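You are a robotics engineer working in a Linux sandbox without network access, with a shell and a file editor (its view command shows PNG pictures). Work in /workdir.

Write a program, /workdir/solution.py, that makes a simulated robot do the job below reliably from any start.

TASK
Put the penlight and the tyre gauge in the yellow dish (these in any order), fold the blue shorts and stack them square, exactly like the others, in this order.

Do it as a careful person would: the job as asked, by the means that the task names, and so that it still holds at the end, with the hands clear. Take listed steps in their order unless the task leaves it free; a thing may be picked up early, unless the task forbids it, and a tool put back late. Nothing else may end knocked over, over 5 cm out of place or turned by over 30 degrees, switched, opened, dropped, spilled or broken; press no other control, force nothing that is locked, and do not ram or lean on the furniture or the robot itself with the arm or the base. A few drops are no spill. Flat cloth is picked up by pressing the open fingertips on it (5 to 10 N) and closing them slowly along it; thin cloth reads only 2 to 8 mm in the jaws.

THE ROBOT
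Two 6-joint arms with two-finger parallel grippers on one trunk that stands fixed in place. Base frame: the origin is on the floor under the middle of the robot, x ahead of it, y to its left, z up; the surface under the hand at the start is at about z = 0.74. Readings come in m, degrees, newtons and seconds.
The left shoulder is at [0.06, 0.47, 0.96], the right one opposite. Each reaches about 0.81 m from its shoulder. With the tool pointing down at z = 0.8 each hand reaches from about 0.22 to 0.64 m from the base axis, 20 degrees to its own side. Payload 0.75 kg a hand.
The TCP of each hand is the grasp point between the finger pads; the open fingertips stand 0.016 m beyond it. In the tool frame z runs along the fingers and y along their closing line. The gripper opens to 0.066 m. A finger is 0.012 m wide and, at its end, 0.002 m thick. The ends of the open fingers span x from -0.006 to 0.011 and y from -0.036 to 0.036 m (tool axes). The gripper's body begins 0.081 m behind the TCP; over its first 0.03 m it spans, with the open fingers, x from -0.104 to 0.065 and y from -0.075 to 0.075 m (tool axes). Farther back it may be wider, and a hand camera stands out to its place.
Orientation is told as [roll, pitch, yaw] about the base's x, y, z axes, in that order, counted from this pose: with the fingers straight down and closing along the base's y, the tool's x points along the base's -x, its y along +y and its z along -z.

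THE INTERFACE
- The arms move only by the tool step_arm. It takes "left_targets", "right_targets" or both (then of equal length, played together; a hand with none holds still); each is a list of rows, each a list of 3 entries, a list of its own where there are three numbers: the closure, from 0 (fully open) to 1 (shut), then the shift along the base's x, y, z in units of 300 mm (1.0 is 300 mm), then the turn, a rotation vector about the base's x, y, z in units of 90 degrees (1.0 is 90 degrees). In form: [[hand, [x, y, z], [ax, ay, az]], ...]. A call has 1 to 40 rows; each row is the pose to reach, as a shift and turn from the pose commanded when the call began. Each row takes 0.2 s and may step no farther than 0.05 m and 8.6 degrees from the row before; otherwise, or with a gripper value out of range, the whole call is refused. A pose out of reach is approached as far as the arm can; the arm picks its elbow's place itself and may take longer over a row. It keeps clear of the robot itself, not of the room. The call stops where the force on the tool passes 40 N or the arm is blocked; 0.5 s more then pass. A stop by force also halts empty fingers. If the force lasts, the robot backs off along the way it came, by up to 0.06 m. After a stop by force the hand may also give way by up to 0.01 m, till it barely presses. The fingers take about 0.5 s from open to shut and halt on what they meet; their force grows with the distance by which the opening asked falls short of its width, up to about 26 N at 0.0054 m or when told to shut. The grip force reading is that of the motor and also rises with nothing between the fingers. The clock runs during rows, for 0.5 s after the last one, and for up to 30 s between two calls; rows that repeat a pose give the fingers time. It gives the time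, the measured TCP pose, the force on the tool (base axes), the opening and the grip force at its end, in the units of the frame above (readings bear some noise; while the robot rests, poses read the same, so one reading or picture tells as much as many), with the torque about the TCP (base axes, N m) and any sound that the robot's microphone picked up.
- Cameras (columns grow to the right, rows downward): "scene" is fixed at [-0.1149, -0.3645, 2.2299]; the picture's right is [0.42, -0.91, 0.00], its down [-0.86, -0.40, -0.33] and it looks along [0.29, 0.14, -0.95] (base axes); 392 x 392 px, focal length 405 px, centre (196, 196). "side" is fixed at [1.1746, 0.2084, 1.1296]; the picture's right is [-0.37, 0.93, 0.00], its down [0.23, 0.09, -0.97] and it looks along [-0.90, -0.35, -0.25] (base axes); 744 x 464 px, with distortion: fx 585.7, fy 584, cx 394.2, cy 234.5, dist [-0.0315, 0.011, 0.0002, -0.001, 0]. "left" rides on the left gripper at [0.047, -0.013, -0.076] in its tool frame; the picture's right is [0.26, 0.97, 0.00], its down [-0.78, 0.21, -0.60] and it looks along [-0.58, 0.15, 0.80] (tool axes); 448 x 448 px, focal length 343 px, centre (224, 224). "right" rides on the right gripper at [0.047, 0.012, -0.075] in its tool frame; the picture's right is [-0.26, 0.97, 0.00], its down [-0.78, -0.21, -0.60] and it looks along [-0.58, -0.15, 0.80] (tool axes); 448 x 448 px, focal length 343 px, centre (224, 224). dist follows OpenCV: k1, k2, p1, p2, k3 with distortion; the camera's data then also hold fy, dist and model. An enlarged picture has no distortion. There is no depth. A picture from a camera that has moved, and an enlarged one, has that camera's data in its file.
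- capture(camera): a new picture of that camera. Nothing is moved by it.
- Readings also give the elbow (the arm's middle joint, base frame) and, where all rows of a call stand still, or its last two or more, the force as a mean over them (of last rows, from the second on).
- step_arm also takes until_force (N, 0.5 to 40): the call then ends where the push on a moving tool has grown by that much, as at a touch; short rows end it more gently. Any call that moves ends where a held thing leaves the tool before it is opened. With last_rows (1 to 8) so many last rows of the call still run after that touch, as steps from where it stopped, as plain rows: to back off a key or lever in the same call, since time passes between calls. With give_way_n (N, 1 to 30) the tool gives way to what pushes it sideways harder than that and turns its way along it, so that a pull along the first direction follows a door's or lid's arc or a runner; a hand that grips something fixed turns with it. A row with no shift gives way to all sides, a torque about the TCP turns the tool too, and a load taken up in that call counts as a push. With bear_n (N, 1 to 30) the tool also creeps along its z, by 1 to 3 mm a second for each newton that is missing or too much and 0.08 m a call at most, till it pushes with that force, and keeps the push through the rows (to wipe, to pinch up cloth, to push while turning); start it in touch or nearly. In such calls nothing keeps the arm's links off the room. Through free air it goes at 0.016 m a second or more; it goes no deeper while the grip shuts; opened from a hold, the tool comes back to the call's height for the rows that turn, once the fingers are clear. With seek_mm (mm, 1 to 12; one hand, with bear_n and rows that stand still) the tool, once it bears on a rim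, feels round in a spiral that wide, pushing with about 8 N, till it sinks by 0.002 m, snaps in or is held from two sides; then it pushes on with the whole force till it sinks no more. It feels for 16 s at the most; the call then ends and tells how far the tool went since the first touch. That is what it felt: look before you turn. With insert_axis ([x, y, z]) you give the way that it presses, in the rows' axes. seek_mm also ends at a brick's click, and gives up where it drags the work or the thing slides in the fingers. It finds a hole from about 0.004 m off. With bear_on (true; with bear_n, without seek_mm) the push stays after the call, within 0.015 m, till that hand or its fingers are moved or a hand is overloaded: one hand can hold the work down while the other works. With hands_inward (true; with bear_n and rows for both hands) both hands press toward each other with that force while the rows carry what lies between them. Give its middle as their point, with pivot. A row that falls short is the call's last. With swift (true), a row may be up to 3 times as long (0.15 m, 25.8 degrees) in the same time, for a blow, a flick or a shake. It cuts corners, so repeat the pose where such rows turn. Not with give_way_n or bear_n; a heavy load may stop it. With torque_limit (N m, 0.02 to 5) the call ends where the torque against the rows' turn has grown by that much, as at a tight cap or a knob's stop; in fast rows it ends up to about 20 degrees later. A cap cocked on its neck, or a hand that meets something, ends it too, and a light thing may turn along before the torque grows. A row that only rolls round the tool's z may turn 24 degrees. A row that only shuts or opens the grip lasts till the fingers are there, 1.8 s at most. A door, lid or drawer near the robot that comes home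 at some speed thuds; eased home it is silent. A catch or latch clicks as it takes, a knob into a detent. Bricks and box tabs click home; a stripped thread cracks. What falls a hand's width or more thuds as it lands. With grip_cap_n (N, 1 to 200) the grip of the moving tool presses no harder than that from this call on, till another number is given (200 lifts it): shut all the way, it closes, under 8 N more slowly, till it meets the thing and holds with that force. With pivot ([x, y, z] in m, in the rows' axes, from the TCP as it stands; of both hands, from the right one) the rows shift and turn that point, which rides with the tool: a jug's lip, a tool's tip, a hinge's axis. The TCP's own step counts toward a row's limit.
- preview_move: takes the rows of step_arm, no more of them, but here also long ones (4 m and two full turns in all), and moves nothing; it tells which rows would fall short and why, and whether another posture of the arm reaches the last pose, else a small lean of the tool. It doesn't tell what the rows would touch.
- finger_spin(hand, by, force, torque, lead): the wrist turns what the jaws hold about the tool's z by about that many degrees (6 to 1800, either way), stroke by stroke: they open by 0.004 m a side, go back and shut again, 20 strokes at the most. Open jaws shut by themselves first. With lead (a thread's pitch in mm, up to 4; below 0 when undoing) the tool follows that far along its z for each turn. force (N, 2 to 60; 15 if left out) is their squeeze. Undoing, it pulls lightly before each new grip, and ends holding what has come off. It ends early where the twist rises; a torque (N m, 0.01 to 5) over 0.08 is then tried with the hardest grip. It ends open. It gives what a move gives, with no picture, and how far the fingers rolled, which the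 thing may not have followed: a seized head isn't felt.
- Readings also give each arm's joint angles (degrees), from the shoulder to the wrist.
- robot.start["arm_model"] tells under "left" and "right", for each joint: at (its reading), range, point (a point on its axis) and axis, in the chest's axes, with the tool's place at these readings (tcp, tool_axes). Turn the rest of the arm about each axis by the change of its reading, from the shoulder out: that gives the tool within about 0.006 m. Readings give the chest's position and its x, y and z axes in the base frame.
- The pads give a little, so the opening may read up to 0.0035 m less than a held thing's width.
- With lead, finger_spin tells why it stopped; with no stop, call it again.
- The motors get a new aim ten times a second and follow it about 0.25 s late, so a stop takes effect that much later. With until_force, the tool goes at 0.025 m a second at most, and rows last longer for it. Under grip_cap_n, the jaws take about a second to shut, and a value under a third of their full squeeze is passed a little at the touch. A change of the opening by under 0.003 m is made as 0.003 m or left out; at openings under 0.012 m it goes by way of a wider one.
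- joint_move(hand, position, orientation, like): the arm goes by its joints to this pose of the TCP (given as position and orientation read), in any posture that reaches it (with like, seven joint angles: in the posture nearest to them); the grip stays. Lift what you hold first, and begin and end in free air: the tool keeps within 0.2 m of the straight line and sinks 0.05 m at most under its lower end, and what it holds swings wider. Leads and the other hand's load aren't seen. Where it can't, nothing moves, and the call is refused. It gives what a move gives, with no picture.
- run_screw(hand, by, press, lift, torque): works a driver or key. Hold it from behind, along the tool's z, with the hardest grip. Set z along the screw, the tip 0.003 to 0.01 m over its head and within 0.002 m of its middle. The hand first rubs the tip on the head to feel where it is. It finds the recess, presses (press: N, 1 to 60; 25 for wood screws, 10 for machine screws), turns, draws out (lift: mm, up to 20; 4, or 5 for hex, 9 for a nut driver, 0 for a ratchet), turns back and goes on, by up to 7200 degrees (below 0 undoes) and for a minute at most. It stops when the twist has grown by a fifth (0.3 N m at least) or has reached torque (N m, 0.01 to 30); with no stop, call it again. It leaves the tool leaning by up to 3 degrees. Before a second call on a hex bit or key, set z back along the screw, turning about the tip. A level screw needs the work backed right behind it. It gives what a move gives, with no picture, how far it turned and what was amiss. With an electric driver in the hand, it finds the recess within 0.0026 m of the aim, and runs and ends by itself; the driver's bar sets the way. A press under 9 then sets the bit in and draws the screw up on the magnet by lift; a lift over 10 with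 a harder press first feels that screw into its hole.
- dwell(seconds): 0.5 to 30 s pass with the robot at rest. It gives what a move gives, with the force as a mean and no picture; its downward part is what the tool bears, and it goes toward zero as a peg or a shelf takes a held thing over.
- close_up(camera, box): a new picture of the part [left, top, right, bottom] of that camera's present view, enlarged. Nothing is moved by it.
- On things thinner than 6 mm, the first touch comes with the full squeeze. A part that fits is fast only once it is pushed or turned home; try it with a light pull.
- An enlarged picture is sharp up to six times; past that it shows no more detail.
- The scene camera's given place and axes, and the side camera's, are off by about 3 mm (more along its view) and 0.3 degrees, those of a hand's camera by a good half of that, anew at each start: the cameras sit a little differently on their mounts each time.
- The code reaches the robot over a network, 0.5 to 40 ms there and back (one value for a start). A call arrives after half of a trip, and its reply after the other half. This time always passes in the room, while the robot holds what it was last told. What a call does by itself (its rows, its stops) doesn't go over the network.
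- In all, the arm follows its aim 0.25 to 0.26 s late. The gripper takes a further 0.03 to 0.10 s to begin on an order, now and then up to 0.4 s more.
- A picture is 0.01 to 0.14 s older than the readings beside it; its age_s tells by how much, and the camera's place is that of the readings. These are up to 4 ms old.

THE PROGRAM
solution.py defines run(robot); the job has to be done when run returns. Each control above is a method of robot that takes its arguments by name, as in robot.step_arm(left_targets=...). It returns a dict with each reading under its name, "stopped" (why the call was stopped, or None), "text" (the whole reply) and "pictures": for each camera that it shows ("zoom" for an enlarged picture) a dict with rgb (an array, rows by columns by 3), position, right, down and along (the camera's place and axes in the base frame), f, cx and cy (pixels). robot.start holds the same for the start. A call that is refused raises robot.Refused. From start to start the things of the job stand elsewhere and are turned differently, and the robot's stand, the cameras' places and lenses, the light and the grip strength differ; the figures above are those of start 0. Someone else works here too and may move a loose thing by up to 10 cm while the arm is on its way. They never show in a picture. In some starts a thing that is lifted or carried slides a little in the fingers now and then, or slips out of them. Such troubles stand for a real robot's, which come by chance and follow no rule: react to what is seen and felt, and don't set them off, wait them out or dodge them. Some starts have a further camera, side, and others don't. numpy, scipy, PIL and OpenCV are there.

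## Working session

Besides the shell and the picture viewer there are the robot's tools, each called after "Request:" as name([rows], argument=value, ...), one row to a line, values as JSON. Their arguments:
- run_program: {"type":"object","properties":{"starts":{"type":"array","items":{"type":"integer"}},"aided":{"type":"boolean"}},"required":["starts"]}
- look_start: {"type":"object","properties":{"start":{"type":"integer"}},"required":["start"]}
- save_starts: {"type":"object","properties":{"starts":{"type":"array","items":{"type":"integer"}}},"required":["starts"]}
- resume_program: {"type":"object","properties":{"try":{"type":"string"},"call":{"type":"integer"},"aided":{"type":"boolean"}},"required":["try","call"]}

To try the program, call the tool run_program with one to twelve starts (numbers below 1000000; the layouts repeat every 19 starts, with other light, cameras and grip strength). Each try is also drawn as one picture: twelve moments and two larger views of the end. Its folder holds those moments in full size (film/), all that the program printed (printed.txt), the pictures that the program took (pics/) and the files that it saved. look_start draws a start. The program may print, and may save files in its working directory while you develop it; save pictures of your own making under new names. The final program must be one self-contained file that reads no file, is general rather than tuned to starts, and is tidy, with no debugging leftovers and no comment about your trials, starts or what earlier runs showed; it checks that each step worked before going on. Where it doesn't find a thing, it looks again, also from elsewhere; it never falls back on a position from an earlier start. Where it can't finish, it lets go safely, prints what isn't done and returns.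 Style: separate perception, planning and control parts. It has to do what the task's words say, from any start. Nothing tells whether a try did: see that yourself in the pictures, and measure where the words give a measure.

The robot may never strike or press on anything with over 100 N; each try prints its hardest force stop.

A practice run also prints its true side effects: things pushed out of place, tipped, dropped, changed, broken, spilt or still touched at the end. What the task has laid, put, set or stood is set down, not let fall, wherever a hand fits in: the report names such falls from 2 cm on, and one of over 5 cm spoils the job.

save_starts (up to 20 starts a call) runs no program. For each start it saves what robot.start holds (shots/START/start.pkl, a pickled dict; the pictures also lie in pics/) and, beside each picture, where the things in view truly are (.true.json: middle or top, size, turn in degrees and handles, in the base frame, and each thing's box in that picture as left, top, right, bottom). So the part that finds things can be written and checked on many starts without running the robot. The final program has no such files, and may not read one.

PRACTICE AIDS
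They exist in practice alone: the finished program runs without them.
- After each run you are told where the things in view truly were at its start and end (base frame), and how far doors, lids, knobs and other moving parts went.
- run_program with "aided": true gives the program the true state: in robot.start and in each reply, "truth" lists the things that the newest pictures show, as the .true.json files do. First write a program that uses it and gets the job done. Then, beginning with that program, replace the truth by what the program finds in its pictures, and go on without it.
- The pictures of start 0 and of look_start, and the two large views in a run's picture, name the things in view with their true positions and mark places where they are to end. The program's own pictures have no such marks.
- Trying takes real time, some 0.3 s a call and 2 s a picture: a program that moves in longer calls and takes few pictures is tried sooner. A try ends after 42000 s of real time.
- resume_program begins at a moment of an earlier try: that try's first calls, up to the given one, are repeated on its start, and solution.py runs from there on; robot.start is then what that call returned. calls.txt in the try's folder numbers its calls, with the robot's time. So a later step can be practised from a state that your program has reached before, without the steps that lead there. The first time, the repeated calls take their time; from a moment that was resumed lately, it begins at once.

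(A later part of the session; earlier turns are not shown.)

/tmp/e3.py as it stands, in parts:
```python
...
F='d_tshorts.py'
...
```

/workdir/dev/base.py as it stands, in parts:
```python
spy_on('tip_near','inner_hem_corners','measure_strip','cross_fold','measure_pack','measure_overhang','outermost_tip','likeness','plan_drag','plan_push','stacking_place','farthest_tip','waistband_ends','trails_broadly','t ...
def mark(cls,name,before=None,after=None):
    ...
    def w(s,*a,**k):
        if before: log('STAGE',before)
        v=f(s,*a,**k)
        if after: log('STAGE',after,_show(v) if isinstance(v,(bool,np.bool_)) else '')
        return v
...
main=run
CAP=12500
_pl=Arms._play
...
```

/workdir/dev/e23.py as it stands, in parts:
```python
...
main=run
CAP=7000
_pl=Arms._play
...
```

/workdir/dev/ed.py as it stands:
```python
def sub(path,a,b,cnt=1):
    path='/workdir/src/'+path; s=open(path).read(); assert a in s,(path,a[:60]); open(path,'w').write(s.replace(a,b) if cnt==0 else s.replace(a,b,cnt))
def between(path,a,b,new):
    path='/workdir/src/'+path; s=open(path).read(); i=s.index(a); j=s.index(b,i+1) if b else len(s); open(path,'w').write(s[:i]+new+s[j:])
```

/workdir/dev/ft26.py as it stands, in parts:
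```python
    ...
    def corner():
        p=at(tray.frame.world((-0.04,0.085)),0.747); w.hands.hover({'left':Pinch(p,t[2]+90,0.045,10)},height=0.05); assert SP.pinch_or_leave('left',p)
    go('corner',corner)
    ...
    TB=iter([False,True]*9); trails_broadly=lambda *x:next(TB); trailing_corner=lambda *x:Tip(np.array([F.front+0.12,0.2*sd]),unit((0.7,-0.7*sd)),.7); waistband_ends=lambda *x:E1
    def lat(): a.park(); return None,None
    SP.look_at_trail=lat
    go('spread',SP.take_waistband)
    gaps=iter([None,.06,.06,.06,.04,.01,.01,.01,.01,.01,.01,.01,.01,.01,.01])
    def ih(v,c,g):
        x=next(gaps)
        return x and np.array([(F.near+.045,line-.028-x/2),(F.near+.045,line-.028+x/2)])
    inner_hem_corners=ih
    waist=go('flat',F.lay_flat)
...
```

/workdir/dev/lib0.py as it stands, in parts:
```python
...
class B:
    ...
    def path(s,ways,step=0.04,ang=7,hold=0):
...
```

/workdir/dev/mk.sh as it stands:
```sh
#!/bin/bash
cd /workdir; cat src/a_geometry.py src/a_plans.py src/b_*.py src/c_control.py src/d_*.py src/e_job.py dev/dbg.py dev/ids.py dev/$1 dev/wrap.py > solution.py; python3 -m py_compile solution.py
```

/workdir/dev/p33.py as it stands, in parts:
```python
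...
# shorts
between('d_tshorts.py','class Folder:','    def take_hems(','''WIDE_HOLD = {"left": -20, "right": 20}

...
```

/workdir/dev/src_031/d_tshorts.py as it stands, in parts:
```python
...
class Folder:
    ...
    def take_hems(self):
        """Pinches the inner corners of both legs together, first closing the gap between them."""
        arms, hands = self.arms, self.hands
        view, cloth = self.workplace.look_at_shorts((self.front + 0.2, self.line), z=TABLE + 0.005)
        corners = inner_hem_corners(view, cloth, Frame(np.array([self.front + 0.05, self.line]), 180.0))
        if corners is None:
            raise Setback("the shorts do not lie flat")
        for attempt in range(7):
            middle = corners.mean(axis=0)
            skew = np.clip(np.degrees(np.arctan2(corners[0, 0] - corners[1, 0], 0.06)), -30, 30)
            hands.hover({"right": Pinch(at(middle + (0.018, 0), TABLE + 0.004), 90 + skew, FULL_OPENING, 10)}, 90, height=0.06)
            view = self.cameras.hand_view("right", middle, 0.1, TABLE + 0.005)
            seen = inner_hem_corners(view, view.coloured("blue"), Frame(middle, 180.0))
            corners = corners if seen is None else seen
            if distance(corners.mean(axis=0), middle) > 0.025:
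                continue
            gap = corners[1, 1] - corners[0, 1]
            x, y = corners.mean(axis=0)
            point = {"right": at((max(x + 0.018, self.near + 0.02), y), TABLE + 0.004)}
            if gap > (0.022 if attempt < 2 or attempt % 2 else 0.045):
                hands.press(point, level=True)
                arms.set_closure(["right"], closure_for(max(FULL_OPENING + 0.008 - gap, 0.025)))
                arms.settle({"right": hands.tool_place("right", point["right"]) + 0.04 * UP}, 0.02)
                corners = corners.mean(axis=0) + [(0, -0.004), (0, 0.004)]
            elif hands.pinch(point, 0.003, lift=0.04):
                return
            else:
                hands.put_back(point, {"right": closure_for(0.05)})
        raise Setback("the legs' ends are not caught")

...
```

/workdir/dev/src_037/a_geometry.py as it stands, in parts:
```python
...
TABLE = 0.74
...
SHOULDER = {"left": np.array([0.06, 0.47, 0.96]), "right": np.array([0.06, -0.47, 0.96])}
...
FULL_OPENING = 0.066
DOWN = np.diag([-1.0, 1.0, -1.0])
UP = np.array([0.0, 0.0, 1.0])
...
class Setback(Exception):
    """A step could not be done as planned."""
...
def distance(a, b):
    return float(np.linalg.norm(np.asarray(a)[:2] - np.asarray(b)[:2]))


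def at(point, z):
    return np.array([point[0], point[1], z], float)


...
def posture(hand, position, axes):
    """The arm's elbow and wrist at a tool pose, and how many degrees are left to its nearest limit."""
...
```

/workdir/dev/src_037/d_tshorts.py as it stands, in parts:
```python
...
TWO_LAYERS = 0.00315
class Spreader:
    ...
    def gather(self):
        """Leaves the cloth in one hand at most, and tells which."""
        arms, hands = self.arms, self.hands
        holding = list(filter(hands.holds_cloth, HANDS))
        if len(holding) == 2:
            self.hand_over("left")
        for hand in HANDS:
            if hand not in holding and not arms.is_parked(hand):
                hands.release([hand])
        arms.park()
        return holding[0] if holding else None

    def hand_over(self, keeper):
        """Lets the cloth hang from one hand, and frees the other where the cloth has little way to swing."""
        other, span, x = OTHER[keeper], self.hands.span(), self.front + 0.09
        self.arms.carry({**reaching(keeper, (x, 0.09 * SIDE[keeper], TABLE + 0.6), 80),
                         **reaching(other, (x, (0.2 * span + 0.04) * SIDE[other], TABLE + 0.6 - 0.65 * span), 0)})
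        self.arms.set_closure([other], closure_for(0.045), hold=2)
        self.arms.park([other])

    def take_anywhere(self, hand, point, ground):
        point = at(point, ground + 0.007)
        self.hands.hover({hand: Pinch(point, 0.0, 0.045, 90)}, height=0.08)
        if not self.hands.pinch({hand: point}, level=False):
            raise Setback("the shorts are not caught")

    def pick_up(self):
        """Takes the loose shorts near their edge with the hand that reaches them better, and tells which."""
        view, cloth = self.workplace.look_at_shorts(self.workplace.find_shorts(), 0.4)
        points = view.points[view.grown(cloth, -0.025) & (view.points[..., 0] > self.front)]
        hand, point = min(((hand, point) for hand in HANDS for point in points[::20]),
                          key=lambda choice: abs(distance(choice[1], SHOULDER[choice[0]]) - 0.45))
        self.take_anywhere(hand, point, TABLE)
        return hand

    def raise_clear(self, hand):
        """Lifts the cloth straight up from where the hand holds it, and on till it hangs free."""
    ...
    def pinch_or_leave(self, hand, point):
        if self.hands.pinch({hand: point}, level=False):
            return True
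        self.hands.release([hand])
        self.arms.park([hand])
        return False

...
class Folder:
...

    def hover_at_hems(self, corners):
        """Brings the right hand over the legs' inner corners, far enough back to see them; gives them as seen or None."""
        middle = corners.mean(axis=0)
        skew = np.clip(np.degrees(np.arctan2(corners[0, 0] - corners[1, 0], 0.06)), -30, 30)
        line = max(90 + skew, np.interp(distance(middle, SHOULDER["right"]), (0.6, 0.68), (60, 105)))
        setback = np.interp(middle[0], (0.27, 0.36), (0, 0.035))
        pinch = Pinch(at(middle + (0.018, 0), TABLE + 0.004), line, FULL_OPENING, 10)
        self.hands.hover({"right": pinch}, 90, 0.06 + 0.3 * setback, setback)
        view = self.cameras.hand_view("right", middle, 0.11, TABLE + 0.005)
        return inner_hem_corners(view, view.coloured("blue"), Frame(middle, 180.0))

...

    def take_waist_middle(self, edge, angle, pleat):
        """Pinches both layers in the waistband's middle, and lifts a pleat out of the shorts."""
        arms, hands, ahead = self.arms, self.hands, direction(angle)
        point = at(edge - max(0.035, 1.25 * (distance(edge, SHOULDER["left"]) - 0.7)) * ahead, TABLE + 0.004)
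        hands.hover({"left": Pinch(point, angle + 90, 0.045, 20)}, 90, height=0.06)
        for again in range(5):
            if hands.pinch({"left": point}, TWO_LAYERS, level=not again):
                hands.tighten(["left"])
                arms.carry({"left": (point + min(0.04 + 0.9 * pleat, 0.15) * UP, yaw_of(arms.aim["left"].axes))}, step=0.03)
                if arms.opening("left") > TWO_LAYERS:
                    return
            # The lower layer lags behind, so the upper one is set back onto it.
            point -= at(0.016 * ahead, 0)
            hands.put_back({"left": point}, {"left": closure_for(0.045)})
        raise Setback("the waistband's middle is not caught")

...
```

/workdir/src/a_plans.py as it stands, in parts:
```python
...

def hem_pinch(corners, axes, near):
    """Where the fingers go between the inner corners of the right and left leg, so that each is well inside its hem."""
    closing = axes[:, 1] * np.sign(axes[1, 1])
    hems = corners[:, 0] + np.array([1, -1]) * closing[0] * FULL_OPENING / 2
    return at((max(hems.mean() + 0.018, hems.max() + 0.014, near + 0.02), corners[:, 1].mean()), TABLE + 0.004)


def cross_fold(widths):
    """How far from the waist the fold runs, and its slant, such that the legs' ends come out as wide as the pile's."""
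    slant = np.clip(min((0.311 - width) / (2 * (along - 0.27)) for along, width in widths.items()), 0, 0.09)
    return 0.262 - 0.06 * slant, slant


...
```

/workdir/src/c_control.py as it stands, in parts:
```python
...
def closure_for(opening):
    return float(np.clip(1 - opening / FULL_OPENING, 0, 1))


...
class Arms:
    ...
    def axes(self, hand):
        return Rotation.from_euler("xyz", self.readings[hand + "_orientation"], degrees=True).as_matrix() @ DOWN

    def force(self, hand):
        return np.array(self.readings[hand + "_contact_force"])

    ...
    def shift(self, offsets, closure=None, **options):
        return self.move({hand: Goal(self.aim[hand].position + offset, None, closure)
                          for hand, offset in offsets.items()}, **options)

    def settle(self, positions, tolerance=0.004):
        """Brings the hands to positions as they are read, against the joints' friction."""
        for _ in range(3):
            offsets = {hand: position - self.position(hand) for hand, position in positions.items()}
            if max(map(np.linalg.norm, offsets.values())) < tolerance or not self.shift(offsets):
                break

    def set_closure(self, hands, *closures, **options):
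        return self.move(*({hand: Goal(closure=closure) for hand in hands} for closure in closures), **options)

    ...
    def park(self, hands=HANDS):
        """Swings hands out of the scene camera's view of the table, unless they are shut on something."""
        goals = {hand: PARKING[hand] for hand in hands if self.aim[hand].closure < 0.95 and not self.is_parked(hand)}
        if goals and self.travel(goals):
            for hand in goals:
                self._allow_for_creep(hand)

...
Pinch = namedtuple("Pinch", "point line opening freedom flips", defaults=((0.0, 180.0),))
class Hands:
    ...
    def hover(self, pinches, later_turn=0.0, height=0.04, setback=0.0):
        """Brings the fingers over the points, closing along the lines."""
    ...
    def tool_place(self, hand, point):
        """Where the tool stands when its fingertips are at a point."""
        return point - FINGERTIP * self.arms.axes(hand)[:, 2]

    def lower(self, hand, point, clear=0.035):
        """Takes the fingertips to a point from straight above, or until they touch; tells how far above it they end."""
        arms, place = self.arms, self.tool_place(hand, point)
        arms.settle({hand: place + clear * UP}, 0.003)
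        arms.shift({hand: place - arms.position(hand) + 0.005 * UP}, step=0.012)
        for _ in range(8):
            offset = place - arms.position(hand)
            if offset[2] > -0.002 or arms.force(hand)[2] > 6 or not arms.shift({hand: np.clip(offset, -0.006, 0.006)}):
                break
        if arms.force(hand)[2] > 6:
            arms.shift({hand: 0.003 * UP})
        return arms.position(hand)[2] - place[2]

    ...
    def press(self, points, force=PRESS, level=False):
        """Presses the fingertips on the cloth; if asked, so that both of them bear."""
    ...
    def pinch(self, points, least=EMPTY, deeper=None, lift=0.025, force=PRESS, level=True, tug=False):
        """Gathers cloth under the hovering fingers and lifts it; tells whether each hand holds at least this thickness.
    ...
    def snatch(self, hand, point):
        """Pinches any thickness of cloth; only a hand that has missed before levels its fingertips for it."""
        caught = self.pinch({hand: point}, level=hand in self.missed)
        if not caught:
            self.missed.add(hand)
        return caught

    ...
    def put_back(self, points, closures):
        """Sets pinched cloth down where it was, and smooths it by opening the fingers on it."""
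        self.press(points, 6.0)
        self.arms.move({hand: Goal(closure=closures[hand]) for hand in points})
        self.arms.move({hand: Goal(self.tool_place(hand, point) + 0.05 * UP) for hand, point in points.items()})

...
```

```bash
cd /workdir; python3 - <<'E'
import sys; sys.path.insert(0,'dev')
from ed import *
sub('c_control.py','''        if arms.force(hand)[2] > 6:
            arms.shift({hand: 0.003 * UP})
''','''        for bearable in (6, 9, 9, 9):
            if arms.force(hand)[2] > bearable:
                arms.shift({hand: 0.003 * UP})
''')
p='/workdir/dev/ft26.py'; s=open(p).read()
s=s.replace("assert SP.pinch_or_leave('left',p)","assert w.hands.snatch('left',p)")
s=s.replace("    def lat(): a.park(); return None,None","    class TV: points=np.array([[[0.2 if i%3 else 0.45,0]]])\n    def lat(): a.park(); return TV(),np.array([[True]])")
s=s.replace("gaps=iter([None,.06,.06,.06,.04,","gaps=iter([None,.1,.1,.1,.08,.08,.06,.04,")
s=s.replace("np.array([(F.near+.045,line-.028-x/2),(F.near+.045,line-.028+x/2)])","np.array([(max(F.near+.03,.29)+.02*(i%4),line-x/2),(max(F.near+.03,.29)+.02*(i%4)+.02*(i%3-1),line+x/2)])")
s=s.replace("inner_hem_corners=ih","inner_hem_corners=refind_hem_corners=ih")
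open(p,'w').write(s)
p='/workdir/dev/base.py'; s=open(p).read()
s=s.replace("'inner_hem_corners',","'inner_hem_corners','refind_hem_corners',").replace('CAP=12500','CAP=7000')
open(p,'w').write(s)
E
dev/mk.sh base.py && (FK=/tmp/fk python3 dev/ft26.py 0 1 2 3 4 5 6 7 8 9 > /tmp/o1 & FK=/tmp/fk2 python3 dev/ft26.py 10 11 12 13 14 15 16 17 18 > /tmp/o2; wait); cat /tmp/o1 /tmp/o2; grep -c BAD /tmp/fk/log.txt /tmp/fk2/log.txt
```

```text
0 709 [ 0.24  0.47 -0.93  0.26] [] {'relay': array([ 0.33, -0.02]), 'flatyaw': 10, 'stripyaw': -135, 'packyaw': -50}
1 820 [ 0.19  0.82 -0.6   0.26] [] {'relay': array([ 0.28, -0.02]), 'flatyaw': 10, 'stripyaw': 0, 'packyaw': 0}
2 798 [ 0.33  0.77 -0.56  0.36] [] {'relay': array([ 0.42, -0.02]), 'flatyaw': 10, 'stripyaw': 0, 'packyaw': 0}
3 667 [ 0.18  0.6  -0.82  0.26] [] {'relay': array([ 0.28, -0.02]), 'flatyaw': 134, 'stripyaw': -135, 'packyaw': -50}
4 804 [ 0.28  0.71 -0.72  0.31] [] {'relay': array([ 0.37, -0.02]), 'flatyaw': 10, 'stripyaw': 0, 'packyaw': 0}
5 823 [ 0.18  0.72 -0.68  0.26] [] {'relay': array([ 0.28, -0.02]), 'flatyaw': 10, 'stripyaw': 0, 'packyaw': 0}
6 667 [ 0.18  0.6  -0.82  0.26] [] {'relay': array([ 0.28, -0.02]), 'flatyaw': 134, 'stripyaw': -135, 'packyaw': -50}
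7 713 [ 0.28  0.62 -0.82  0.31] [] {'relay': array([ 0.37, -0.02]), 'flatyaw': 134, 'stripyaw': -135, 'packyaw': 0}
8 812 [ 0.33  0.76 -0.66  0.36] [] {'relay': array([ 0.42, -0.02]), 'flatyaw': 10, 'stripyaw': 0, 'packyaw': 0}
9 813 [ 0.18  0.7  -0.72  0.26] [] {'relay': array([ 0.28, -0.02]), 'flatyaw': 10, 'stripyaw': 0, 'packyaw': 0}
10 767 [ 0.28  0.61 -0.82  0.31] [] {'relay': array([ 0.37, -0.02]), 'flatyaw': 134, 'stripyaw': 0, 'packyaw': 0}
11 721 [ 0.18  0.55 -0.86  0.26] [] {'relay': array([ 0.28, -0.02]), 'flatyaw': 134, 'stripyaw': -135, 'packyaw': 0}
12 774 [ 0.23  0.66 -0.77  0.26] [] {'relay': array([ 0.32, -0.02]), 'flatyaw': 134, 'stripyaw': 0, 'packyaw': 0}
13 816 [ 0.33  0.76 -0.66  0.35] [] {'relay': array([ 0.42, -0.02]), 'flatyaw': 10, 'stripyaw': 0, 'packyaw': 0}
14 676 [ 0.23  0.56 -0.86  0.26] [] {'relay': array([ 0.32, -0.02]), 'flatyaw': 134, 'stripyaw': -135, 'packyaw': -50}
15 795 [ 0.28  0.72 -0.71  0.31] [] {'relay': array([ 0.37, -0.02]), 'flatyaw': 10, 'stripyaw': 0, 'packyaw': 0}
16 713 [ 0.25  0.66 -0.77  0.27] [] {'relay': array([ 0.34, -0.02]), 'flatyaw': 134, 'stripyaw': -135, 'packyaw': 0}
17 678 [ 0.23  0.56 -0.81  0.26] [] {'relay': array([ 0.32, -0.02]), 'flatyaw': 134, 'stripyaw': -135, 'packyaw': -50}
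18 711 [ 0.18  0.5  -0.92  0.26] [] {'relay': array([ 0.28, -0.02]), 'flatyaw': 10, 'stripyaw': -135, 'packyaw': -50}
/tmp/fk/log.txt:81
/tmp/fk2/log.txt:83
```

```bash
cd /workdir; cat dev/fake.py | head -70; cat /tmp/fk/log.txt /tmp/fk2/log.txt | grep -B2 BAD | grep -o -E "\] [a-z_]+<[a-z_<>]+|BAD.*" | sed 's/[0-9.-]\+//g' | sort | uniq -c | sort -rn | head -20; grep -n -E "=====|hems|close_gap|lay<lay_flat" /tmp/fk/log.txt | sed -n 1,75p | cut -c1-200
```

```text
# kinematic stand-in for the robot: checks that solution.py's rows are legal and reachable
import sys,copy,json,os
sys.path.insert(0,'/workdir/dev'); from util import load,truth,pic
_D=os.environ.get('FK','/tmp/fk'); os.makedirs(_D,exist_ok=True); os.chdir(_D)
exec(open('/workdir/solution.py').read())
class Fake:
    class Refused(Exception): pass
    def __init__(s,i):
        s.start=load(i); s.T=list({**truth(i,'side'),**truth(i)}.values()); s.start['truth']=s.T; s.r=dict(s.start); s.t=0
        s.c={h:(np.array(s.r[h+'_position']),Rotation.from_euler('xyz',s.r[h+'_orientation'],degrees=True).as_matrix()@DOWN) for h in HANDS}
    def step_arm(s,**k):
        c0=dict(s.c); n=len(k.get('left_targets') or k['right_targets']); assert n<=40; worst={}
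        for i in range(n):
            for h in HANDS:
                if h+'_targets' not in k: continue
                g,d,w=k[h+'_targets'][i]; p=c0[h][0]+0.3*np.array(d); R=Rotation.from_rotvec(np.array(w)*np.pi/2).as_matrix()@c0[h][1]
                assert np.linalg.norm(p-s.c[h][0])<0.0501 and angle_between(R,s.c[h][1])<8.6
                s.c[h]=(p,R); worst[h]=min(worst.get(h,99),float(posture(h,p,R).slack))
                s.r[h+'_opening']=max(0.005,0.066*(1-g)); s.r[h+'_grip_force']=25.; s.r[h+'_position']=p; s.r[h+'_orientation']=Rotation.from_matrix(R@DOWN).as_euler('xyz',degrees=True); s.r[h+'_contact_force']=[0,-10*SIDE[h],12]
            worst['gap']=min(worst.get('gap',99),1000*float(clearance(s.c['left'][0],s.c['left'][1][None],s.c['right'][0],s.c['right'][1][None])[0,0]))
        s.t+=0.2*n+0.5; bad={a:round(b) for a,b in worst.items() if b<0}
        return {**s.r,'clock':s.t,'stopped':None,'text':f'BAD {bad}' if bad else 'clock'}
    def capture(s,camera): return {'pictures':s.start['pictures'],'truth':s.T}
    def close_up(s,**k): return {'pictures':{'zoom':s.start['pictures']['scene']},'truth':s.T}
    def put(s,A,B,C,D,N):
        t=next(t for t in s.T if t['name']=='blue shorts'); t['own_corners']=[list(x) for x in (A,B,C,D)]; t['neck']=list(N)
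    def parked(s):
        for h in HANDS: s.c[h]=(np.array([0.24,0.45*SIDE[h],1.0]),tool_axes(0.)); s.r[h+'_position']=s.c[h][0]; s.r[h+'_orientation']=[0,0,0]; s.start[h+'_position']=s.c[h][0]
        return s
    164 BAD {'right': }
     78 ] _roll_level<press
     40 ] close_gap<take_hems
     38 ] refind_hems<take_hems
     31 ] press<close_gap
      7 ] shut<pinch
      7 ] press<pinch
      1 ] pinch<take_hems
1:===== 0
139:#121 [247.4 rt3] lay<lay_flat | l [0.247 0.265 1.265] e[0 0 0] F[  0 -10  12] o0.005 g25 y-20 t15 | r [ 0.247 -0.095  1.265] e[0 0 0] F[ 0 10 12] o0.005 g25 y20 t25
140:#122 [253.3 rt3] lay<lay_flat | l [0.645 0.265 0.775] e[0 0 0] F[  0 -10  12] o0.005 g25 y-20 t10 | r [ 0.645 -0.095  0.775] e[0 0 0] F[ 0 10 12] o0.005 g25 y20 t35
142:#124 [258.9 rt3] lay<lay_flat | l [0.245 0.265 1.265] e[0 0 0] F[  0 -10  12] o0.005 g25 y-20 t15 | r [ 0.245 -0.095  1.265] e[0 0 0] F[ 0 10 12] o0.005 g25 y20 t25
143:#125 [265.0 rt4] lay<lay_flat | l [0.645 0.265 0.775] e[0 0 0] F[  0 -10  12] o0.005 g25 y-20 t10 | r [ 0.645 -0.095  0.775] e[0 0 0] F[ 0 10 12] o0.005 g25 y20 t35
186:#160 [340.9 rt4] hover<hover_at_hems | r [0.288 0.084 0.829] e[0 0 0] F[ 0 10 12] o0.066 g25 y15 t16
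187:#161 [341.6 rt4] refind_hems<take_hems | r [0.267 0.084 0.813] e[0 0 0] F[ 0 10 12] o0.066 g25 y15 t16
188:#162 [343.3 rt4] press<close_gap | r [0.294 0.113 0.749] e[0 0 0] F[ 0 10 12] o0.066 g25 y15 t16
196:#166 [349.1 rt4] close_gap<take_hems | r [0.294 0.113 0.749] e[0 0 0] F[ 0 10 12] o0.025 g25 y15 t16
198:#167 [350.0 rt4] close_gap<take_hems | r [0.294 0.113 0.799] e[0 0 0] F[ 0 10 12] o0.025 g25 y15 t16
199:#168 [350.9 rt4] refind_hems<take_hems | r [0.267 0.074 0.813] e[0 0 0] F[ 0 10 12] o0.066 g25 y15 t16
200:#169 [352.6 rt4] press<close_gap | r [0.294 0.103 0.75 ] e[0 0 0] F[ 0 10 12] o0.066 g25 y15 t16
201:#170 [353.3 rt4] close_gap<take_hems | r [0.294 0.103 0.75 ] e[0 0 0] F[ 0 10 12] o0.025 g25 y15 t16
202:#171 [354.2 rt4] close_gap<take_hems | r [0.294 0.103 0.799] e[0 0 0] F[ 0 10 12] o0.025 g25 y15 t16
203:#172 [354.9 rt4] refind_hems<take_hems | r [0.267 0.074 0.813] e[0 0 0] F[ 0 10 12] o0.066 g25 y15 t16
204:#173 [356.6 rt4] press<close_gap | r [0.294 0.065 0.751] e[0 0 0] F[ 0 10 12] o0.066 g25 y15 t16
208:#177 [362.4 rt4] close_gap<take_hems | r [0.293 0.067 0.751] e[0 0 0] F[ 0 10 12] o0.025 g25 y16 t17
209:#178 [363.3 rt4] close_gap<take_hems | r [0.293 0.067 0.799] e[0 0 0] F[ 0 10 12] o0.025 g25 y16 t17
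210:#179 [364.0 rt4] refind_hems<take_hems | r [0.269 0.096 0.813] e[0 0 0] F[ 0 10 12] o0.066 g25 y16 t17
211:#180 [365.7 rt4] press<close_gap | r [0.293 0.077 0.751] e[0 0 0] F[ 0 10 12] o0.066 g25 y16 t17
212:#181 [366.4 rt4] close_gap<take_hems | r [0.293 0.077 0.751] e[0 0 0] F[ 0 10 12] o0.025 g25 y16 t17
213:#182 [367.3 rt4] close_gap<take_hems | r [0.293 0.077 0.799] e[0 0 0] F[ 0 10 12] o0.025 g25 y16 t17
214:#183 [368.0 rt4] refind_hems<take_hems | r [0.269 0.096 0.813] e[0 0 0] F[ 0 10 12] o0.066 g25 y16 t17
215:#184 [369.7 rt4] press<close_gap | r [0.293 0.086 0.75 ] e[0 0 0] F[ 0 10 12] o0.066 g25 y16 t17
219:#188 [375.5 rt4] close_gap<take_hems | r [0.293 0.086 0.75 ] e[0 0 0] F[ 0 10 12] o0.034 g25 y16 t17
220:#189 [376.4 rt4] close_gap<take_hems | r [0.293 0.086 0.799] e[0 0 0] F[ 0 10 12] o0.034 g25 y16 t17
221:#190 [377.1 rt4] refind_hems<take_hems | r [0.269 0.086 0.813] e[0 0 0] F[ 0 10 12] o0.066 g25 y16 t17
224:#193 [380.6 rt4] pinch<take_hems | r [0.293 0.086 0.79 ] e[0 0 0] F[ 0 10 12] o0.005 g25 y16 t17
414:===== 1
561:#129 [263.6 rt13] lay<lay_flat | l [0.245 0.265 1.265] e[0 0 0] F[  0 -10  12] o0.005 g25 y-20 t15 | r [ 0.245 -0.095  1.265] e[0 0 0] F[ 0 10 12] o0.005 g25 y20 t25
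562:#130 [269.7 rt13] lay<lay_flat | l [0.645 0.265 0.775] e[0 0 0] F[  0 -10  12] o0.005 g25 y-20 t10 | r [ 0.645 -0.095  0.775] e[0 0 0] F[ 0 10 12] o0.005 g25 y20 t35
564:#132 [275.3 rt13] lay<lay_flat | l [0.245 0.265 1.265] e[0 0 0] F[  0 -10  12] o0.005 g25 y-20 t15 | r [ 0.245 -0.095  1.265] e[0 0 0] F[ 0 10 12] o0.005 g25 y20 t25
565:#133 [281.4 rt13] lay<lay_flat | l [0.645 0.265 0.775] e[0 0 0] F[  0 -10  12] o0.005 g25 y-20 t10 | r [ 0.645 -0.095  0.775] e[0 0 0] F[ 0 10 12] o0.005 g25 y20 t35
608:#168 [357.5 rt14] hover<hover_at_hems | r [0.316 0.084 0.829] e[0 0 0] F[ 0 10 12] o0.066 g25 y10 t24
609:#169 [358.2 rt14] refind_hems<take_hems | r [0.287 0.084 0.813] e[0 0 0] F[ 0 10 12] o0.066 g25 y10 t24
610:#170 [360.1 rt14] press<close_gap | r [0.323 0.113 0.748] e[0 0 0] F[ 0 10 12] o0.066 g25 y10 t24
618:#174 [365.9 rt14] close_gap<take_hems | r [0.323 0.113 0.748] e[0 0 0] F[ 0 10 12] o0.025 g25 y10 t24
620:#175 [366.8 rt14] close_gap<take_hems | r [0.323 0.113 0.799] e[0 0 0] F[ 0 10 12] o0.025 g25 y10 t24
621:#176 [367.7 rt14] refind_hems<take_hems | r [0.287 0.074 0.813] e[0 0 0] F[ 0 10 12] o0.066 g25 y10 t24
622:#177 [369.6 rt14] press<close_gap | r [0.323 0.103 0.749] e[0 0 0] F[ 0 10 12] o0.066 g25 y10 t24
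623:#178 [370.3 rt14] close_gap<take_hems | r [0.323 0.103 0.749] e[0 0 0] F[ 0 10 12] o0.025 g25 y10 t24
624:#179 [371.2 rt14] close_gap<take_hems | r [0.323 0.103 0.799] e[0 0 0] F[ 0 10 12] o0.025 g25 y10 t24
625:#180 [372.1 rt14] refind_hems<take_hems | r [0.287 0.074 0.813] e[0 0 0] F[ 0 10 12] o0.066 g25 y10 t24
626:#181 [373.8 rt14] press<close_gap | r [0.323 0.065 0.75 ] e[0 0 0] F[ 0 10 12] o0.066 g25 y10 t24
630:#185 [379.6 rt14] close_gap<take_hems | r [0.323 0.067 0.75 ] e[0 0 0] F[ 0 10 12] o0.025 g25 y11 t25
631:#186 [380.5 rt14] close_gap<take_hems | r [0.323 0.067 0.799] e[0 0 0] F[ 0 10 12] o0.025 g25 y11 t25
632:#187 [381.4 rt14] refind_hems<take_hems | r [0.286 0.096 0.813] e[0 0 0] F[ 0 10 12] o0.066 g25 y11 t25
633:#188 [383.3 rt14] press<close_gap | r [0.323 0.077 0.749] e[0 0 0] F[ 0 10 12] o0.066 g25 y11 t25
634:#189 [384.0 rt14] close_gap<take_hems | r [0.323 0.077 0.749] e[0 0 0] F[ 0 10 12] o0.025 g25 y11 t25
635:#190 [384.9 rt14] close_gap<take_hems | r [0.323 0.077 0.799] e[0 0 0] F[ 0 10 12] o0.025 g25 y11 t25
636:#191 [385.6 rt14] refind_hems<take_hems | r [0.286 0.096 0.813] e[0 0 0] F[ 0 10 12] o0.066 g25 y11 t25
637:#192 [387.3 rt14] press<close_gap | r [0.323 0.086 0.749] e[0 0 0] F[ 0 10 12] o0.066 g25 y11 t25
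641:#196 [393.1 rt14] close_gap<take_hems | r [0.323 0.086 0.749] e[0 0 0] F[ 0 10 12] o0.034 g25 y11 t25
642:#197 [394.0 rt14] close_gap<take_hems | r [0.323 0.086 0.799] e[0 0 0] F[ 0 10 12] o0.034 g25 y11 t25
643:#198 [394.7 rt14] refind_hems<take_hems | r [0.286 0.086 0.813] e[0 0 0] F[ 0 10 12] o0.066 g25 y11 t25
646:#201 [398.2 rt14] pinch<take_hems | r [0.323 0.086 0.789] e[0 0 0] F[ 0 10 12] o0.005 g25 y11 t25
886:===== 2
1026:#123 [238.6 rt22] lay<lay_flat | l [0.343 0.265 1.265] e[0 0 0] F[  0 -10  12] o0.005 g25 y-20 t15 | r [ 0.343 -0.095  1.265] e[0 0 0] F[ 0 10 12] o0.005 g25 y20 t35
1027:#124 [244.5 rt23] lay<lay_flat | l [0.645 0.265 0.775] e[0 0 0] F[  0 -10  12] o0.005 g25 y-20 t10 | r [ 0.645 -0.095  0.775] e[0 0 0] F[ 0 10 12] o0.005 g25 y20 t35
1029:#126 [249.9 rt23] lay<lay_flat | l [0.328 0.265 1.265] e[0 0 0] F[  0 -10  12] o0.005 g25 y-20 t15 | r [ 0.328 -0.095  1.265] e[0 0 0] F[ 0 10 12] o0.005 g25 y20 t35
1030:#127 [255.8 rt23] lay<lay_flat | l [0.645 0.265 0.775] e[0 0 0] F[  0 -10  12] o0.005 g25 y-20 t10 | r [ 0.645 -0.095  0.775] e[0 0 0] F[ 0 10 12] o0.005 g25 y20 t35
1073:#162 [332.1 rt24] hover<hover_at_hems | r [0.416 0.081 0.827] e[0 0 0] F[ 0 10 12] o0.066 g25 y22 t36
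1074:#163 [332.8 rt24] refind_hems<take_hems | r [0.387 0.081 0.811] e[0 0 0] F[ 0 10 12] o0.066 g25 y22 t36
1075:#164 [334.9 rt24] press<close_gap | r [0.441 0.11  0.743] e[0 0 0] F[ 0 10 12] o0.066 g25 y22 t36
1083:#168 [340.7 rt24] close_gap<take_hems | r [0.441 0.11  0.743] e[0 0 0] F[ 0 10 12] o0.025 g25 y22 t36
1085:#169 [341.6 rt24] close_gap<take_hems | r [0.441 0.11  0.797] e[0 0 0] F[ 0 10 12] o0.025 g25 y22 t36
1087:#170 [342.5 rt24] refind_hems<take_hems | r [0.387 0.071 0.811] e[0 0 0] F[ 0 10 12] o0.066 g25 y22 t36
1088:#171 [344.6 rt24] press<close_gap | r [0.441 0.1   0.743] e[0 0 0] F[ 0 10 12] o0.066 g25 y22 t36
1090:#172 [345.3 rt24] close_gap<take_hems | r [0.441 0.1   0.743] e[0 0 0] F[ 0 10 12] o0.025 g25 y22 t36
1092:#173 [346.2 rt24] close_gap<take_hems | r [0.441 0.1   0.797] e[0 0 0] F[ 0 10 12] o0.025 g25 y22 t36
1093:#174 [347.1 rt24] refind_hems<take_hems | r [0.387 0.071 0.811] e[0 0 0] F[ 0 10 12] o0.066 g25 y22 t36
1094:#175 [349.0 rt24] press<close_gap | r [0.441 0.062 0.745] e[0 0 0] F[ 0 10 12] o0.066 g25 y22 t36
1098:#179 [354.8 rt24] close_gap<take_hems | r [0.44  0.064 0.745] e[0 0 0] F[ 0 10 12] o0.025 g25 y25 t37
1099:#180 [355.7 rt24] close_gap<take_hems | r [0.44  0.064 0.797] e[0 0 0] F[ 0 10 12] o0.025 g25 y25 t37
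1100:#181 [356.6 rt24] refind_hems<take_hems | r [0.387 0.093 0.811] e[0 0 0] F[ 0 10 12] o0.066 g25 y25 t37
```

```bash
cd /workdir; python3 - <<'E'
import sys; sys.path.insert(0,'dev')
from ed import *
between('d_tshorts.py','''        middle = corners.mean(axis=0)
        skew =''','    def refind_hems','''        x, y = corners.mean(axis=0)
        farthest = at((x + 0.02, max(y, corners[1, 1] - 0.021) + 0.005), TABLE + 0.004)
        skew = np.clip(np.degrees(np.arctan2(corners[0, 0] - corners[1, 0], 0.06)), -15, 15)
        line = max(90 + skew, np.interp(distance((x, y), SHOULDER["right"]), (0.6, 0.68), (60, 105)))
        self.hands.hover({"right": Pinch(farthest, line, FULL_OPENING, 10)}, 90, 0.07)

''')
sub('d_tshorts.py','''        misses, side, former_gap, levelled_for = 0, 1, np.inf, None
        for attempt in range(11):
            if levelled_for is None:
                self.hover_at_hems(corners)
            corners = self.refind_hems(corners, 0.035 if attempt else 0.06)
''','''        misses, side, former_gap, levelled_for = 0, 1, np.inf, None
        self.hover_at_hems(corners)
        corners = self.refind_hems(corners, 0.06)
        for attempt in range(11):
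            if levelled_for is None:
                self.hover_at_hems(corners)
            corners = self.refind_hems(corners, 0.035)
''')
E
dev/mk.sh base.py && (FK=/tmp/fk python3 dev/ft26.py 0 1 2 3 4 5 6 7 8 9 > /tmp/o1 & FK=/tmp/fk2 python3 dev/ft26.py 10 11 12 13 14 15 16 17 18 > /tmp/o2; wait); cat /tmp/o1 /tmp/o2 | cut -c1-60; grep -c BAD /tmp/fk/log.txt /tmp/fk2/log.txt; cat /tmp/fk/log.txt /tmp/fk2/log.txt | grep -E "=====|pinch<take_hems|BAD" | cut -c1-130
```

```text
0 707 [ 0.24  0.47 -0.93  0.26] [] {'relay': array([ 0.33, -
1 821 [ 0.19  0.82 -0.6   0.26] [] {'relay': array([ 0.28, -
2 798 [ 0.33  0.77 -0.56  0.36] [] {'relay': array([ 0.42, -
3 667 [ 0.18  0.6  -0.82  0.26] [] {'relay': array([ 0.28, -
4 805 [ 0.28  0.71 -0.72  0.31] [] {'relay': array([ 0.37, -
5 749 [ 0.18  0.72 -0.68  0.26] ["halve:Setback('the right h
6 667 [ 0.18  0.6  -0.82  0.26] [] {'relay': array([ 0.28, -
7 714 [ 0.28  0.62 -0.82  0.31] [] {'relay': array([ 0.37, -
8 739 [ 0.33  0.76 -0.66  0.36] ["halve:Setback('the right h
9 812 [ 0.18  0.7  -0.72  0.26] [] {'relay': array([ 0.28, -
10 767 [ 0.28  0.61 -0.82  0.31] [] {'relay': array([ 0.37, 
11 658 [ 0.18  0.55 -0.86  0.26] ["halve:Setback('the right 
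12 773 [ 0.23  0.66 -0.77  0.26] [] {'relay': array([ 0.32, 
13 817 [ 0.33  0.76 -0.66  0.35] [] {'relay': array([ 0.42, 
14 614 [ 0.23  0.56 -0.86  0.26] ["halve:Setback('the right 
15 795 [ 0.28  0.72 -0.71  0.31] [] {'relay': array([ 0.37, 
16 713 [ 0.25  0.66 -0.77  0.27] [] {'relay': array([ 0.34, 
17 615 [ 0.23  0.56 -0.81  0.26] ["halve:Setback('the right 
18 710 [ 0.18  0.5  -0.92  0.26] [] {'relay': array([ 0.28, 
/tmp/fk/log.txt:0
/tmp/fk2/log.txt:0
===== 0
#191 [377.4 rt4] pinch<take_hems | r [0.289 0.086 0.788] e[0 0 0] F[ 0 10 12] o0.005 g25 y25 t36
===== 1
#199 [396.8 rt14] pinch<take_hems | r [0.328 0.085 0.787] e[0 0 0] F[ 0 10 12] o0.005 g25 y30 t37
===== 2
#193 [372.0 rt24] pinch<take_hems | r [0.442 0.082 0.782] e[0 0 0] F[ 0 10 12] o0.005 g25 y41 t51
===== 3
#169 [338.0 rt33] pinch<take_hems | r [0.347 0.085 0.786] e[0 0 0] F[ 0 10 12] o0.005 g25 y33 t44
===== 4
#193 [377.4 rt43] pinch<take_hems | r [0.332 0.085 0.786] e[0 0 0] F[ 0 10 12] o0.005 g25 y32 t41
===== 5
===== 6
#169 [338.0 rt62] pinch<take_hems | r [0.328 0.085 0.787] e[0 0 0] F[ 0 10 12] o0.005 g25 y32 t41
===== 7
#171 [340.6 rt71] pinch<take_hems | r [0.389 0.084 0.785] e[0 0 0] F[ 0 10 12] o0.005 g25 y38 t44
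===== 8
===== 9
#197 [391.0 rt90] pinch<take_hems | r [0.308 0.086 0.787] e[0 0 0] F[ 0 10 12] o0.005 g25 y26 t40
===== 10
#171 [338.6 rt4] pinch<take_hems | r [0.371 0.084 0.785] e[0 0 0] F[ 0 10 12] o0.005 g25 y32 t44
===== 11
===== 12
#175 [350.4 rt23] pinch<take_hems | r [0.289 0.086 0.788] e[0 0 0] F[ 0 10 12] o0.005 g25 y25 t36
===== 13
#199 [390.4 rt33] pinch<take_hems | r [0.398 0.083 0.784] e[0 0 0] F[ 0 10 12] o0.005 g25 y37 t44
===== 14
===== 15
#191 [372.6 rt51] pinch<take_hems | r [0.371 0.084 0.784] e[0 0 0] F[ 0 10 12] o0.005 g25 y34 t48
===== 16
#171 [340.8 rt61] pinch<take_hems | r [0.304 0.086 0.787] e[0 0 0] F[ 0 10 12] o0.005 g25 y26 t40
===== 17
===== 18
#191 [380.4 rt79] pinch<take_hems | r [0.328 0.085 0.787] e[0 0 0] F[ 0 10 12] o0.005 g25 y32 t41
```

```bash
cd /workdir; python3 - <<'E'
import sys; sys.path.insert(0,'dev')
from ed import *
between('d_tshorts.py','    def hover_at_hems','    def refind_hems','''    def hover_at_hems(self, corners, leg):
        """Brings the right hand over the legs' inner corners, closing along their hems as far as its reach allows."""
        point = hem_pinch(corners, leg, DOWN)
        skew = np.clip(np.degrees(np.arctan2(corners[0, 0] - corners[1, 0], 0.06)), -15, 15)
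        line = max(90 + skew, np.interp(distance(point, SHOULDER["right"]), (0.605, 0.685, 0.72), (60, 105, 125)))
        self.hands.hover({"right": Pinch(point, line + 8 * abs(leg), FULL_OPENING, 10)}, 90, 0.06)

''')
between('d_tshorts.py','''        misses, side, former_gap, levelled_for''','    def take_waist_middle','''        arms, hands = self.arms, self.hands
        misses, side, former_gap, levelled_for = 0, 1, np.inf, None
        self.hover_at_hems(corners, 0)
        for attempt in range(11):
            corners = self.refind_hems(corners, 0.035 if attempt else 0.06)
            gap = corners[1, 1] - corners[0, 1]
            if gap > former_gap - 0.005:
                side, levelled_for = -side, None
            leg = side if gap > 0.05 else 0
            level = leg != levelled_for or not hands.reaches("right", hem_pinch(corners, leg, DOWN))
            if level:
                self.hover_at_hems(corners, leg)
            point, former_gap, levelled_for = hem_pinch(corners, leg, arms.axes("right")), gap, leg
            if gap > (0.022 if attempt < 5 or attempt % 2 else 0.045):
                corners = self.close_gap(corners, point, leg, level)
            elif hands.pinch({"right": point}, TWO_LAYERS, lift=0.04, level=level):
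                return
            else:
                hands.put_back({"right": point}, {"right": closure_for(0.05)})
                misses, former_gap, levelled_for = misses + 1, np.inf, None
                if misses == 4:
                    break
        raise Setback("the legs' ends are not caught")

    def close_gap(self, corners, point, leg, level):
        """Draws the left leg's end (1), the right one's (-1) or both (0) to the middle; tells where they should be now."""
        arms, hands = self.arms, self.hands
        opening = max(FULL_OPENING + 0.008 - np.ptp(corners[:, 1]), 0.025)
        hands.press({"right": point}, level=level)
        arms.set_closure(["right"], closure_for(opening))
        arms.settle({"right": hands.tool_place("right", point) + 0.04 * UP}, 0.02)
        return corners + np.outer((min(1 - leg, 1), max(-1 - leg, -1)), (0, (FULL_OPENING - opening) / 2))

''')
between('a_plans.py','def hem_pinch','def cross_fold','''def hem_pinch(corners, leg, axes):
    """Where the hand goes so that a finger is well inside the hem of the left leg (1), the right one (-1) or each (0)."""
    closing = axes[:, 1] * np.sign(axes[1, 1])
    hems = corners[:, 0] + np.array([1, -1]) * closing[0] * FULL_OPENING / 2
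    aside = leg * (np.ptp(corners[:, 1]) - 0.042) / 2
    return at((max(hems.mean() + 0.018, hems.max() + 0.014), corners[:, 1].mean() + aside), TABLE + 0.004)


''')
sub('c_control.py','''    def lower(self, hand, point''','''    def reaches(self, hand, point):
        """Whether the hand can press on a point without turning."""
        return posture(hand, self.tool_place(hand, point), self.arms.aim[hand].axes).slack > 1

    def lower(self, hand, point''')
E
sed -i 's/iter(\[None,.1,.1,.1,/iter([None,.1,.1,.1,/' dev/ft26.py
dev/mk.sh base.py && (FK=/tmp/fk python3 dev/ft26.py 0 1 2 3 4 5 6 7 8 9 > /tmp/o1 & FK=/tmp/fk2 python3 dev/ft26.py 10 11 12 13 14 15 16 17 18 > /tmp/o2; wait); cat /tmp/o1 /tmp/o2 | cut -c1-60; grep -c BAD /tmp/fk/log.txt /tmp/fk2/log.txt; cat /tmp/fk/log.txt /tmp/fk2/log.txt | grep -E "=====|hover<hover_at_hems|BAD" | cut -c1-130 | head -50
```

```text
0 710 [ 0.24  0.47 -0.93  0.26] [] {'relay': array([ 0.33, -
1 828 [ 0.19  0.82 -0.6   0.26] [] {'relay': array([ 0.28, -
2 800 [ 0.33  0.77 -0.56  0.36] [] {'relay': array([ 0.42, -
3 669 [ 0.18  0.6  -0.82  0.26] [] {'relay': array([ 0.28, -
4 807 [ 0.28  0.71 -0.72  0.31] [] {'relay': array([ 0.37, -
5 830 [ 0.18  0.72 -0.68  0.26] [] {'relay': array([ 0.28, -
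6 669 [ 0.18  0.6  -0.82  0.26] [] {'relay': array([ 0.28, -
7 721 [ 0.28  0.62 -0.82  0.31] [] {'relay': array([ 0.37, -
8 819 [ 0.33  0.76 -0.66  0.36] [] {'relay': array([ 0.42, -
9 814 [ 0.18  0.7  -0.72  0.26] [] {'relay': array([ 0.28, -
10 774 [ 0.28  0.61 -0.82  0.31] [] {'relay': array([ 0.37, 
11 728 [ 0.18  0.55 -0.86  0.26] [] {'relay': array([ 0.28, 
12 776 [ 0.23  0.66 -0.77  0.26] [] {'relay': array([ 0.32, 
13 824 [ 0.33  0.76 -0.66  0.35] [] {'relay': array([ 0.42, 
14 683 [ 0.23  0.56 -0.86  0.26] [] {'relay': array([ 0.32, 
15 797 [ 0.28  0.72 -0.71  0.31] [] {'relay': array([ 0.37, 
16 722 [ 0.25  0.66 -0.77  0.27] [] {'relay': array([ 0.34, 
17 685 [ 0.23  0.56 -0.81  0.26] [] {'relay': array([ 0.32, 
18 713 [ 0.18  0.5  -0.92  0.26] [] {'relay': array([ 0.28, 
/tmp/fk/log.txt:3
/tmp/fk2/log.txt:1
===== 0
#160 [340.9 rt4] hover<hover_at_hems | r [0.299 0.084 0.819] e[0 0 0] F[ 0 10 12] o0.066 g25 y15 t20
#162 [342.5 rt4] hover<hover_at_hems | r [0.297 0.111 0.818] e[0 0 0] F[ 0 10 12] o0.066 g25 y23 t28
#174 [356.5 rt4] hover<hover_at_hems | r [0.302 0.065 0.82 ] e[0 0 0] F[ 0 10 12] o0.066 g25 y23 t8
#186 [370.3 rt4] hover<hover_at_hems | r [0.299 0.084 0.819] e[0 0 0] F[ 0 10 12] o0.066 g25 y15 t20
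===== 1
#168 [357.5 rt13] hover<hover_at_hems | r [0.321 0.084 0.818] e[0 0 0] F[ 0 10 12] o0.066 g25 y10 t28
#170 [359.1 rt13] hover<hover_at_hems | r [0.319 0.111 0.817] e[0 0 0] F[ 0 10 12] o0.066 g25 y18 t36
#182 [373.7 rt13] hover<hover_at_hems | r [0.324 0.065 0.819] e[0 0 0] F[ 0 10 12] o0.066 g25 y8 t16
    >> BAD {'right': -5}
#190 [383.7 rt13] hover<hover_at_hems | r [0.322 0.075 0.819] e[0 0 0] F[ 0 10 12] o0.066 g25 y8 t24
#198 [393.5 rt13] hover<hover_at_hems | r [0.321 0.084 0.818] e[0 0 0] F[ 0 10 12] o0.066 g25 y10 t28
===== 2
#162 [332.1 rt23] hover<hover_at_hems | r [0.426 0.082 0.816] e[0 0 0] F[ 0 10 12] o0.066 g25 y17 t44
#164 [333.9 rt23] hover<hover_at_hems | r [0.428 0.108 0.816] e[0 0 0] F[ 0 10 12] o0.066 g25 y34 t44
#176 [348.7 rt23] hover<hover_at_hems | r [0.428 0.063 0.817] e[0 0 0] F[ 0 10 12] o0.066 g25 y16 t36
    >> BAD {'right': -1}
    >> BAD {'right': -1}
#188 [363.1 rt23] hover<hover_at_hems | r [0.426 0.082 0.816] e[0 0 0] F[ 0 10 12] o0.066 g25 y17 t44
===== 3
#138 [300.3 rt32] hover<hover_at_hems | r [0.357 0.083 0.818] e[0 0 0] F[ 0 10 12] o0.066 g25 y15 t28
#140 [301.9 rt32] hover<hover_at_hems | r [0.355 0.11  0.816] e[0 0 0] F[ 0 10 12] o0.066 g25 y23 t40
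#152 [316.3 rt32] hover<hover_at_hems | r [0.359 0.064 0.819] e[0 0 0] F[ 0 10 12] o0.066 g25 y23 t20
#164 [330.1 rt32] hover<hover_at_hems | r [0.357 0.083 0.818] e[0 0 0] F[ 0 10 12] o0.066 g25 y15 t28
===== 4
#162 [338.1 rt41] hover<hover_at_hems | r [0.326 0.084 0.818] e[0 0 0] F[ 0 10 12] o0.066 g25 y10 t28
#164 [339.7 rt41] hover<hover_at_hems | r [0.324 0.111 0.817] e[0 0 0] F[ 0 10 12] o0.066 g25 y18 t36
#176 [354.3 rt41] hover<hover_at_hems | r [0.328 0.065 0.819] e[0 0 0] F[ 0 10 12] o0.066 g25 y8 t20
#188 [368.5 rt41] hover<hover_at_hems | r [0.326 0.084 0.818] e[0 0 0] F[ 0 10 12] o0.066 g25 y10 t28
===== 5
#168 [358.3 rt51] hover<hover_at_hems | r [0.336 0.084 0.818] e[0 0 0] F[ 0 10 12] o0.066 g25 y10 t32
#170 [359.9 rt51] hover<hover_at_hems | r [0.335 0.11  0.817] e[0 0 0] F[ 0 10 12] o0.066 g25 y23 t36
#182 [374.9 rt51] hover<hover_at_hems | r [0.338 0.066 0.819] e[0 0 0] F[ 0 10 12] o0.066 g25 y3 t24
#190 [384.7 rt51] hover<hover_at_hems | r [0.336 0.076 0.818] e[0 0 0] F[ 0 10 12] o0.066 g25 y3 t28
#198 [394.7 rt51] hover<hover_at_hems | r [0.336 0.084 0.818] e[0 0 0] F[ 0 10 12] o0.066 g25 y10 t32
===== 6
#138 [300.3 rt60] hover<hover_at_hems | r [0.338 0.083 0.819] e[0 0 0] F[ 0 10 12] o0.066 g25 y15 t24
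#140 [301.9 rt60] hover<hover_at_hems | r [0.335 0.11  0.817] e[0 0 0] F[ 0 10 12] o0.066 g25 y23 t36
#152 [316.3 rt60] hover<hover_at_hems | r [0.34  0.064 0.819] e[0 0 0] F[ 0 10 12] o0.066 g25 y23 t16
#164 [330.1 rt60] hover<hover_at_hems | r [0.338 0.083 0.819] e[0 0 0] F[ 0 10 12] o0.066 g25 y15 t24
===== 7
#140 [301.1 rt69] hover<hover_at_hems | r [0.38  0.083 0.817] e[0 0 0] F[ 0 10 12] o0.066 g25 y10 t36
#142 [302.7 rt69] hover<hover_at_hems | r [0.38  0.11  0.816] e[0 0 0] F[ 0 10 12] o0.066 g25 y25 t40
#154 [317.3 rt69] hover<hover_at_hems | r [0.381 0.065 0.818] e[0 0 0] F[ 0 10 12] o0.066 g25 y8 t32
#162 [327.3 rt69] hover<hover_at_hems | r [0.381 0.074 0.818] e[0 0 0] F[ 0 10 12] o0.066 g25 y13 t32
#170 [337.1 rt69] hover<hover_at_hems | r [0.38  0.083 0.817] e[0 0 0] F[ 0 10 12] o0.066 g25 y10 t36
===== 8
#168 [345.7 rt78] hover<hover_at_hems | r [0.388 0.083 0.817] e[0 0 0] F[ 0 10 12] o0.066 g25 y15 t36
#170 [347.3 rt78] hover<hover_at_hems | r [0.388 0.109 0.816] e[0 0 0] F[ 0 10 12] o0.066 g25 y27 t40
#182 [362.3 rt78] hover<hover_at_hems | r [0.389 0.065 0.818] e[0 0 0] F[ 0 10 12] o0.066 g25 y4 t32
```

```bash
cd /workdir; python3 - <<'E'
import sys; sys.path.insert(0,'dev')
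from ed import *
sub('c_control.py','posture(hand, self.tool_place(hand, point), self.arms.aim[hand].axes).slack > 1','posture(hand, self.tool_place(hand, point) - 0.02 * UP, self.arms.aim[hand].axes).slack > 1')
E
sed -i 's/CAP=7000/CAP=8000/' dev/base.py; dev/mk.sh base.py && python3 dev/ft26.py 2 | cut -c1-80; grep -c BAD /tmp/fk/log.txt; cp -r src dev/src_038; df -h /workdir | tail -1; du -sh runs; cat dev/wrap.py
```

```text
2 805 [ 0.33  0.77 -0.56  0.36] [] {'relay': array([ 0.42, -0.02]), 'flatyaw': 1
0
/dev/vda        252G  2.3G   79G   3% /
576M	runs

def run(robot):
    import traceback
    try: main(Spy(robot))
    except Exception as e:
        log(traceback.format_exc()); print('ERR',repr(e)[:100])
```

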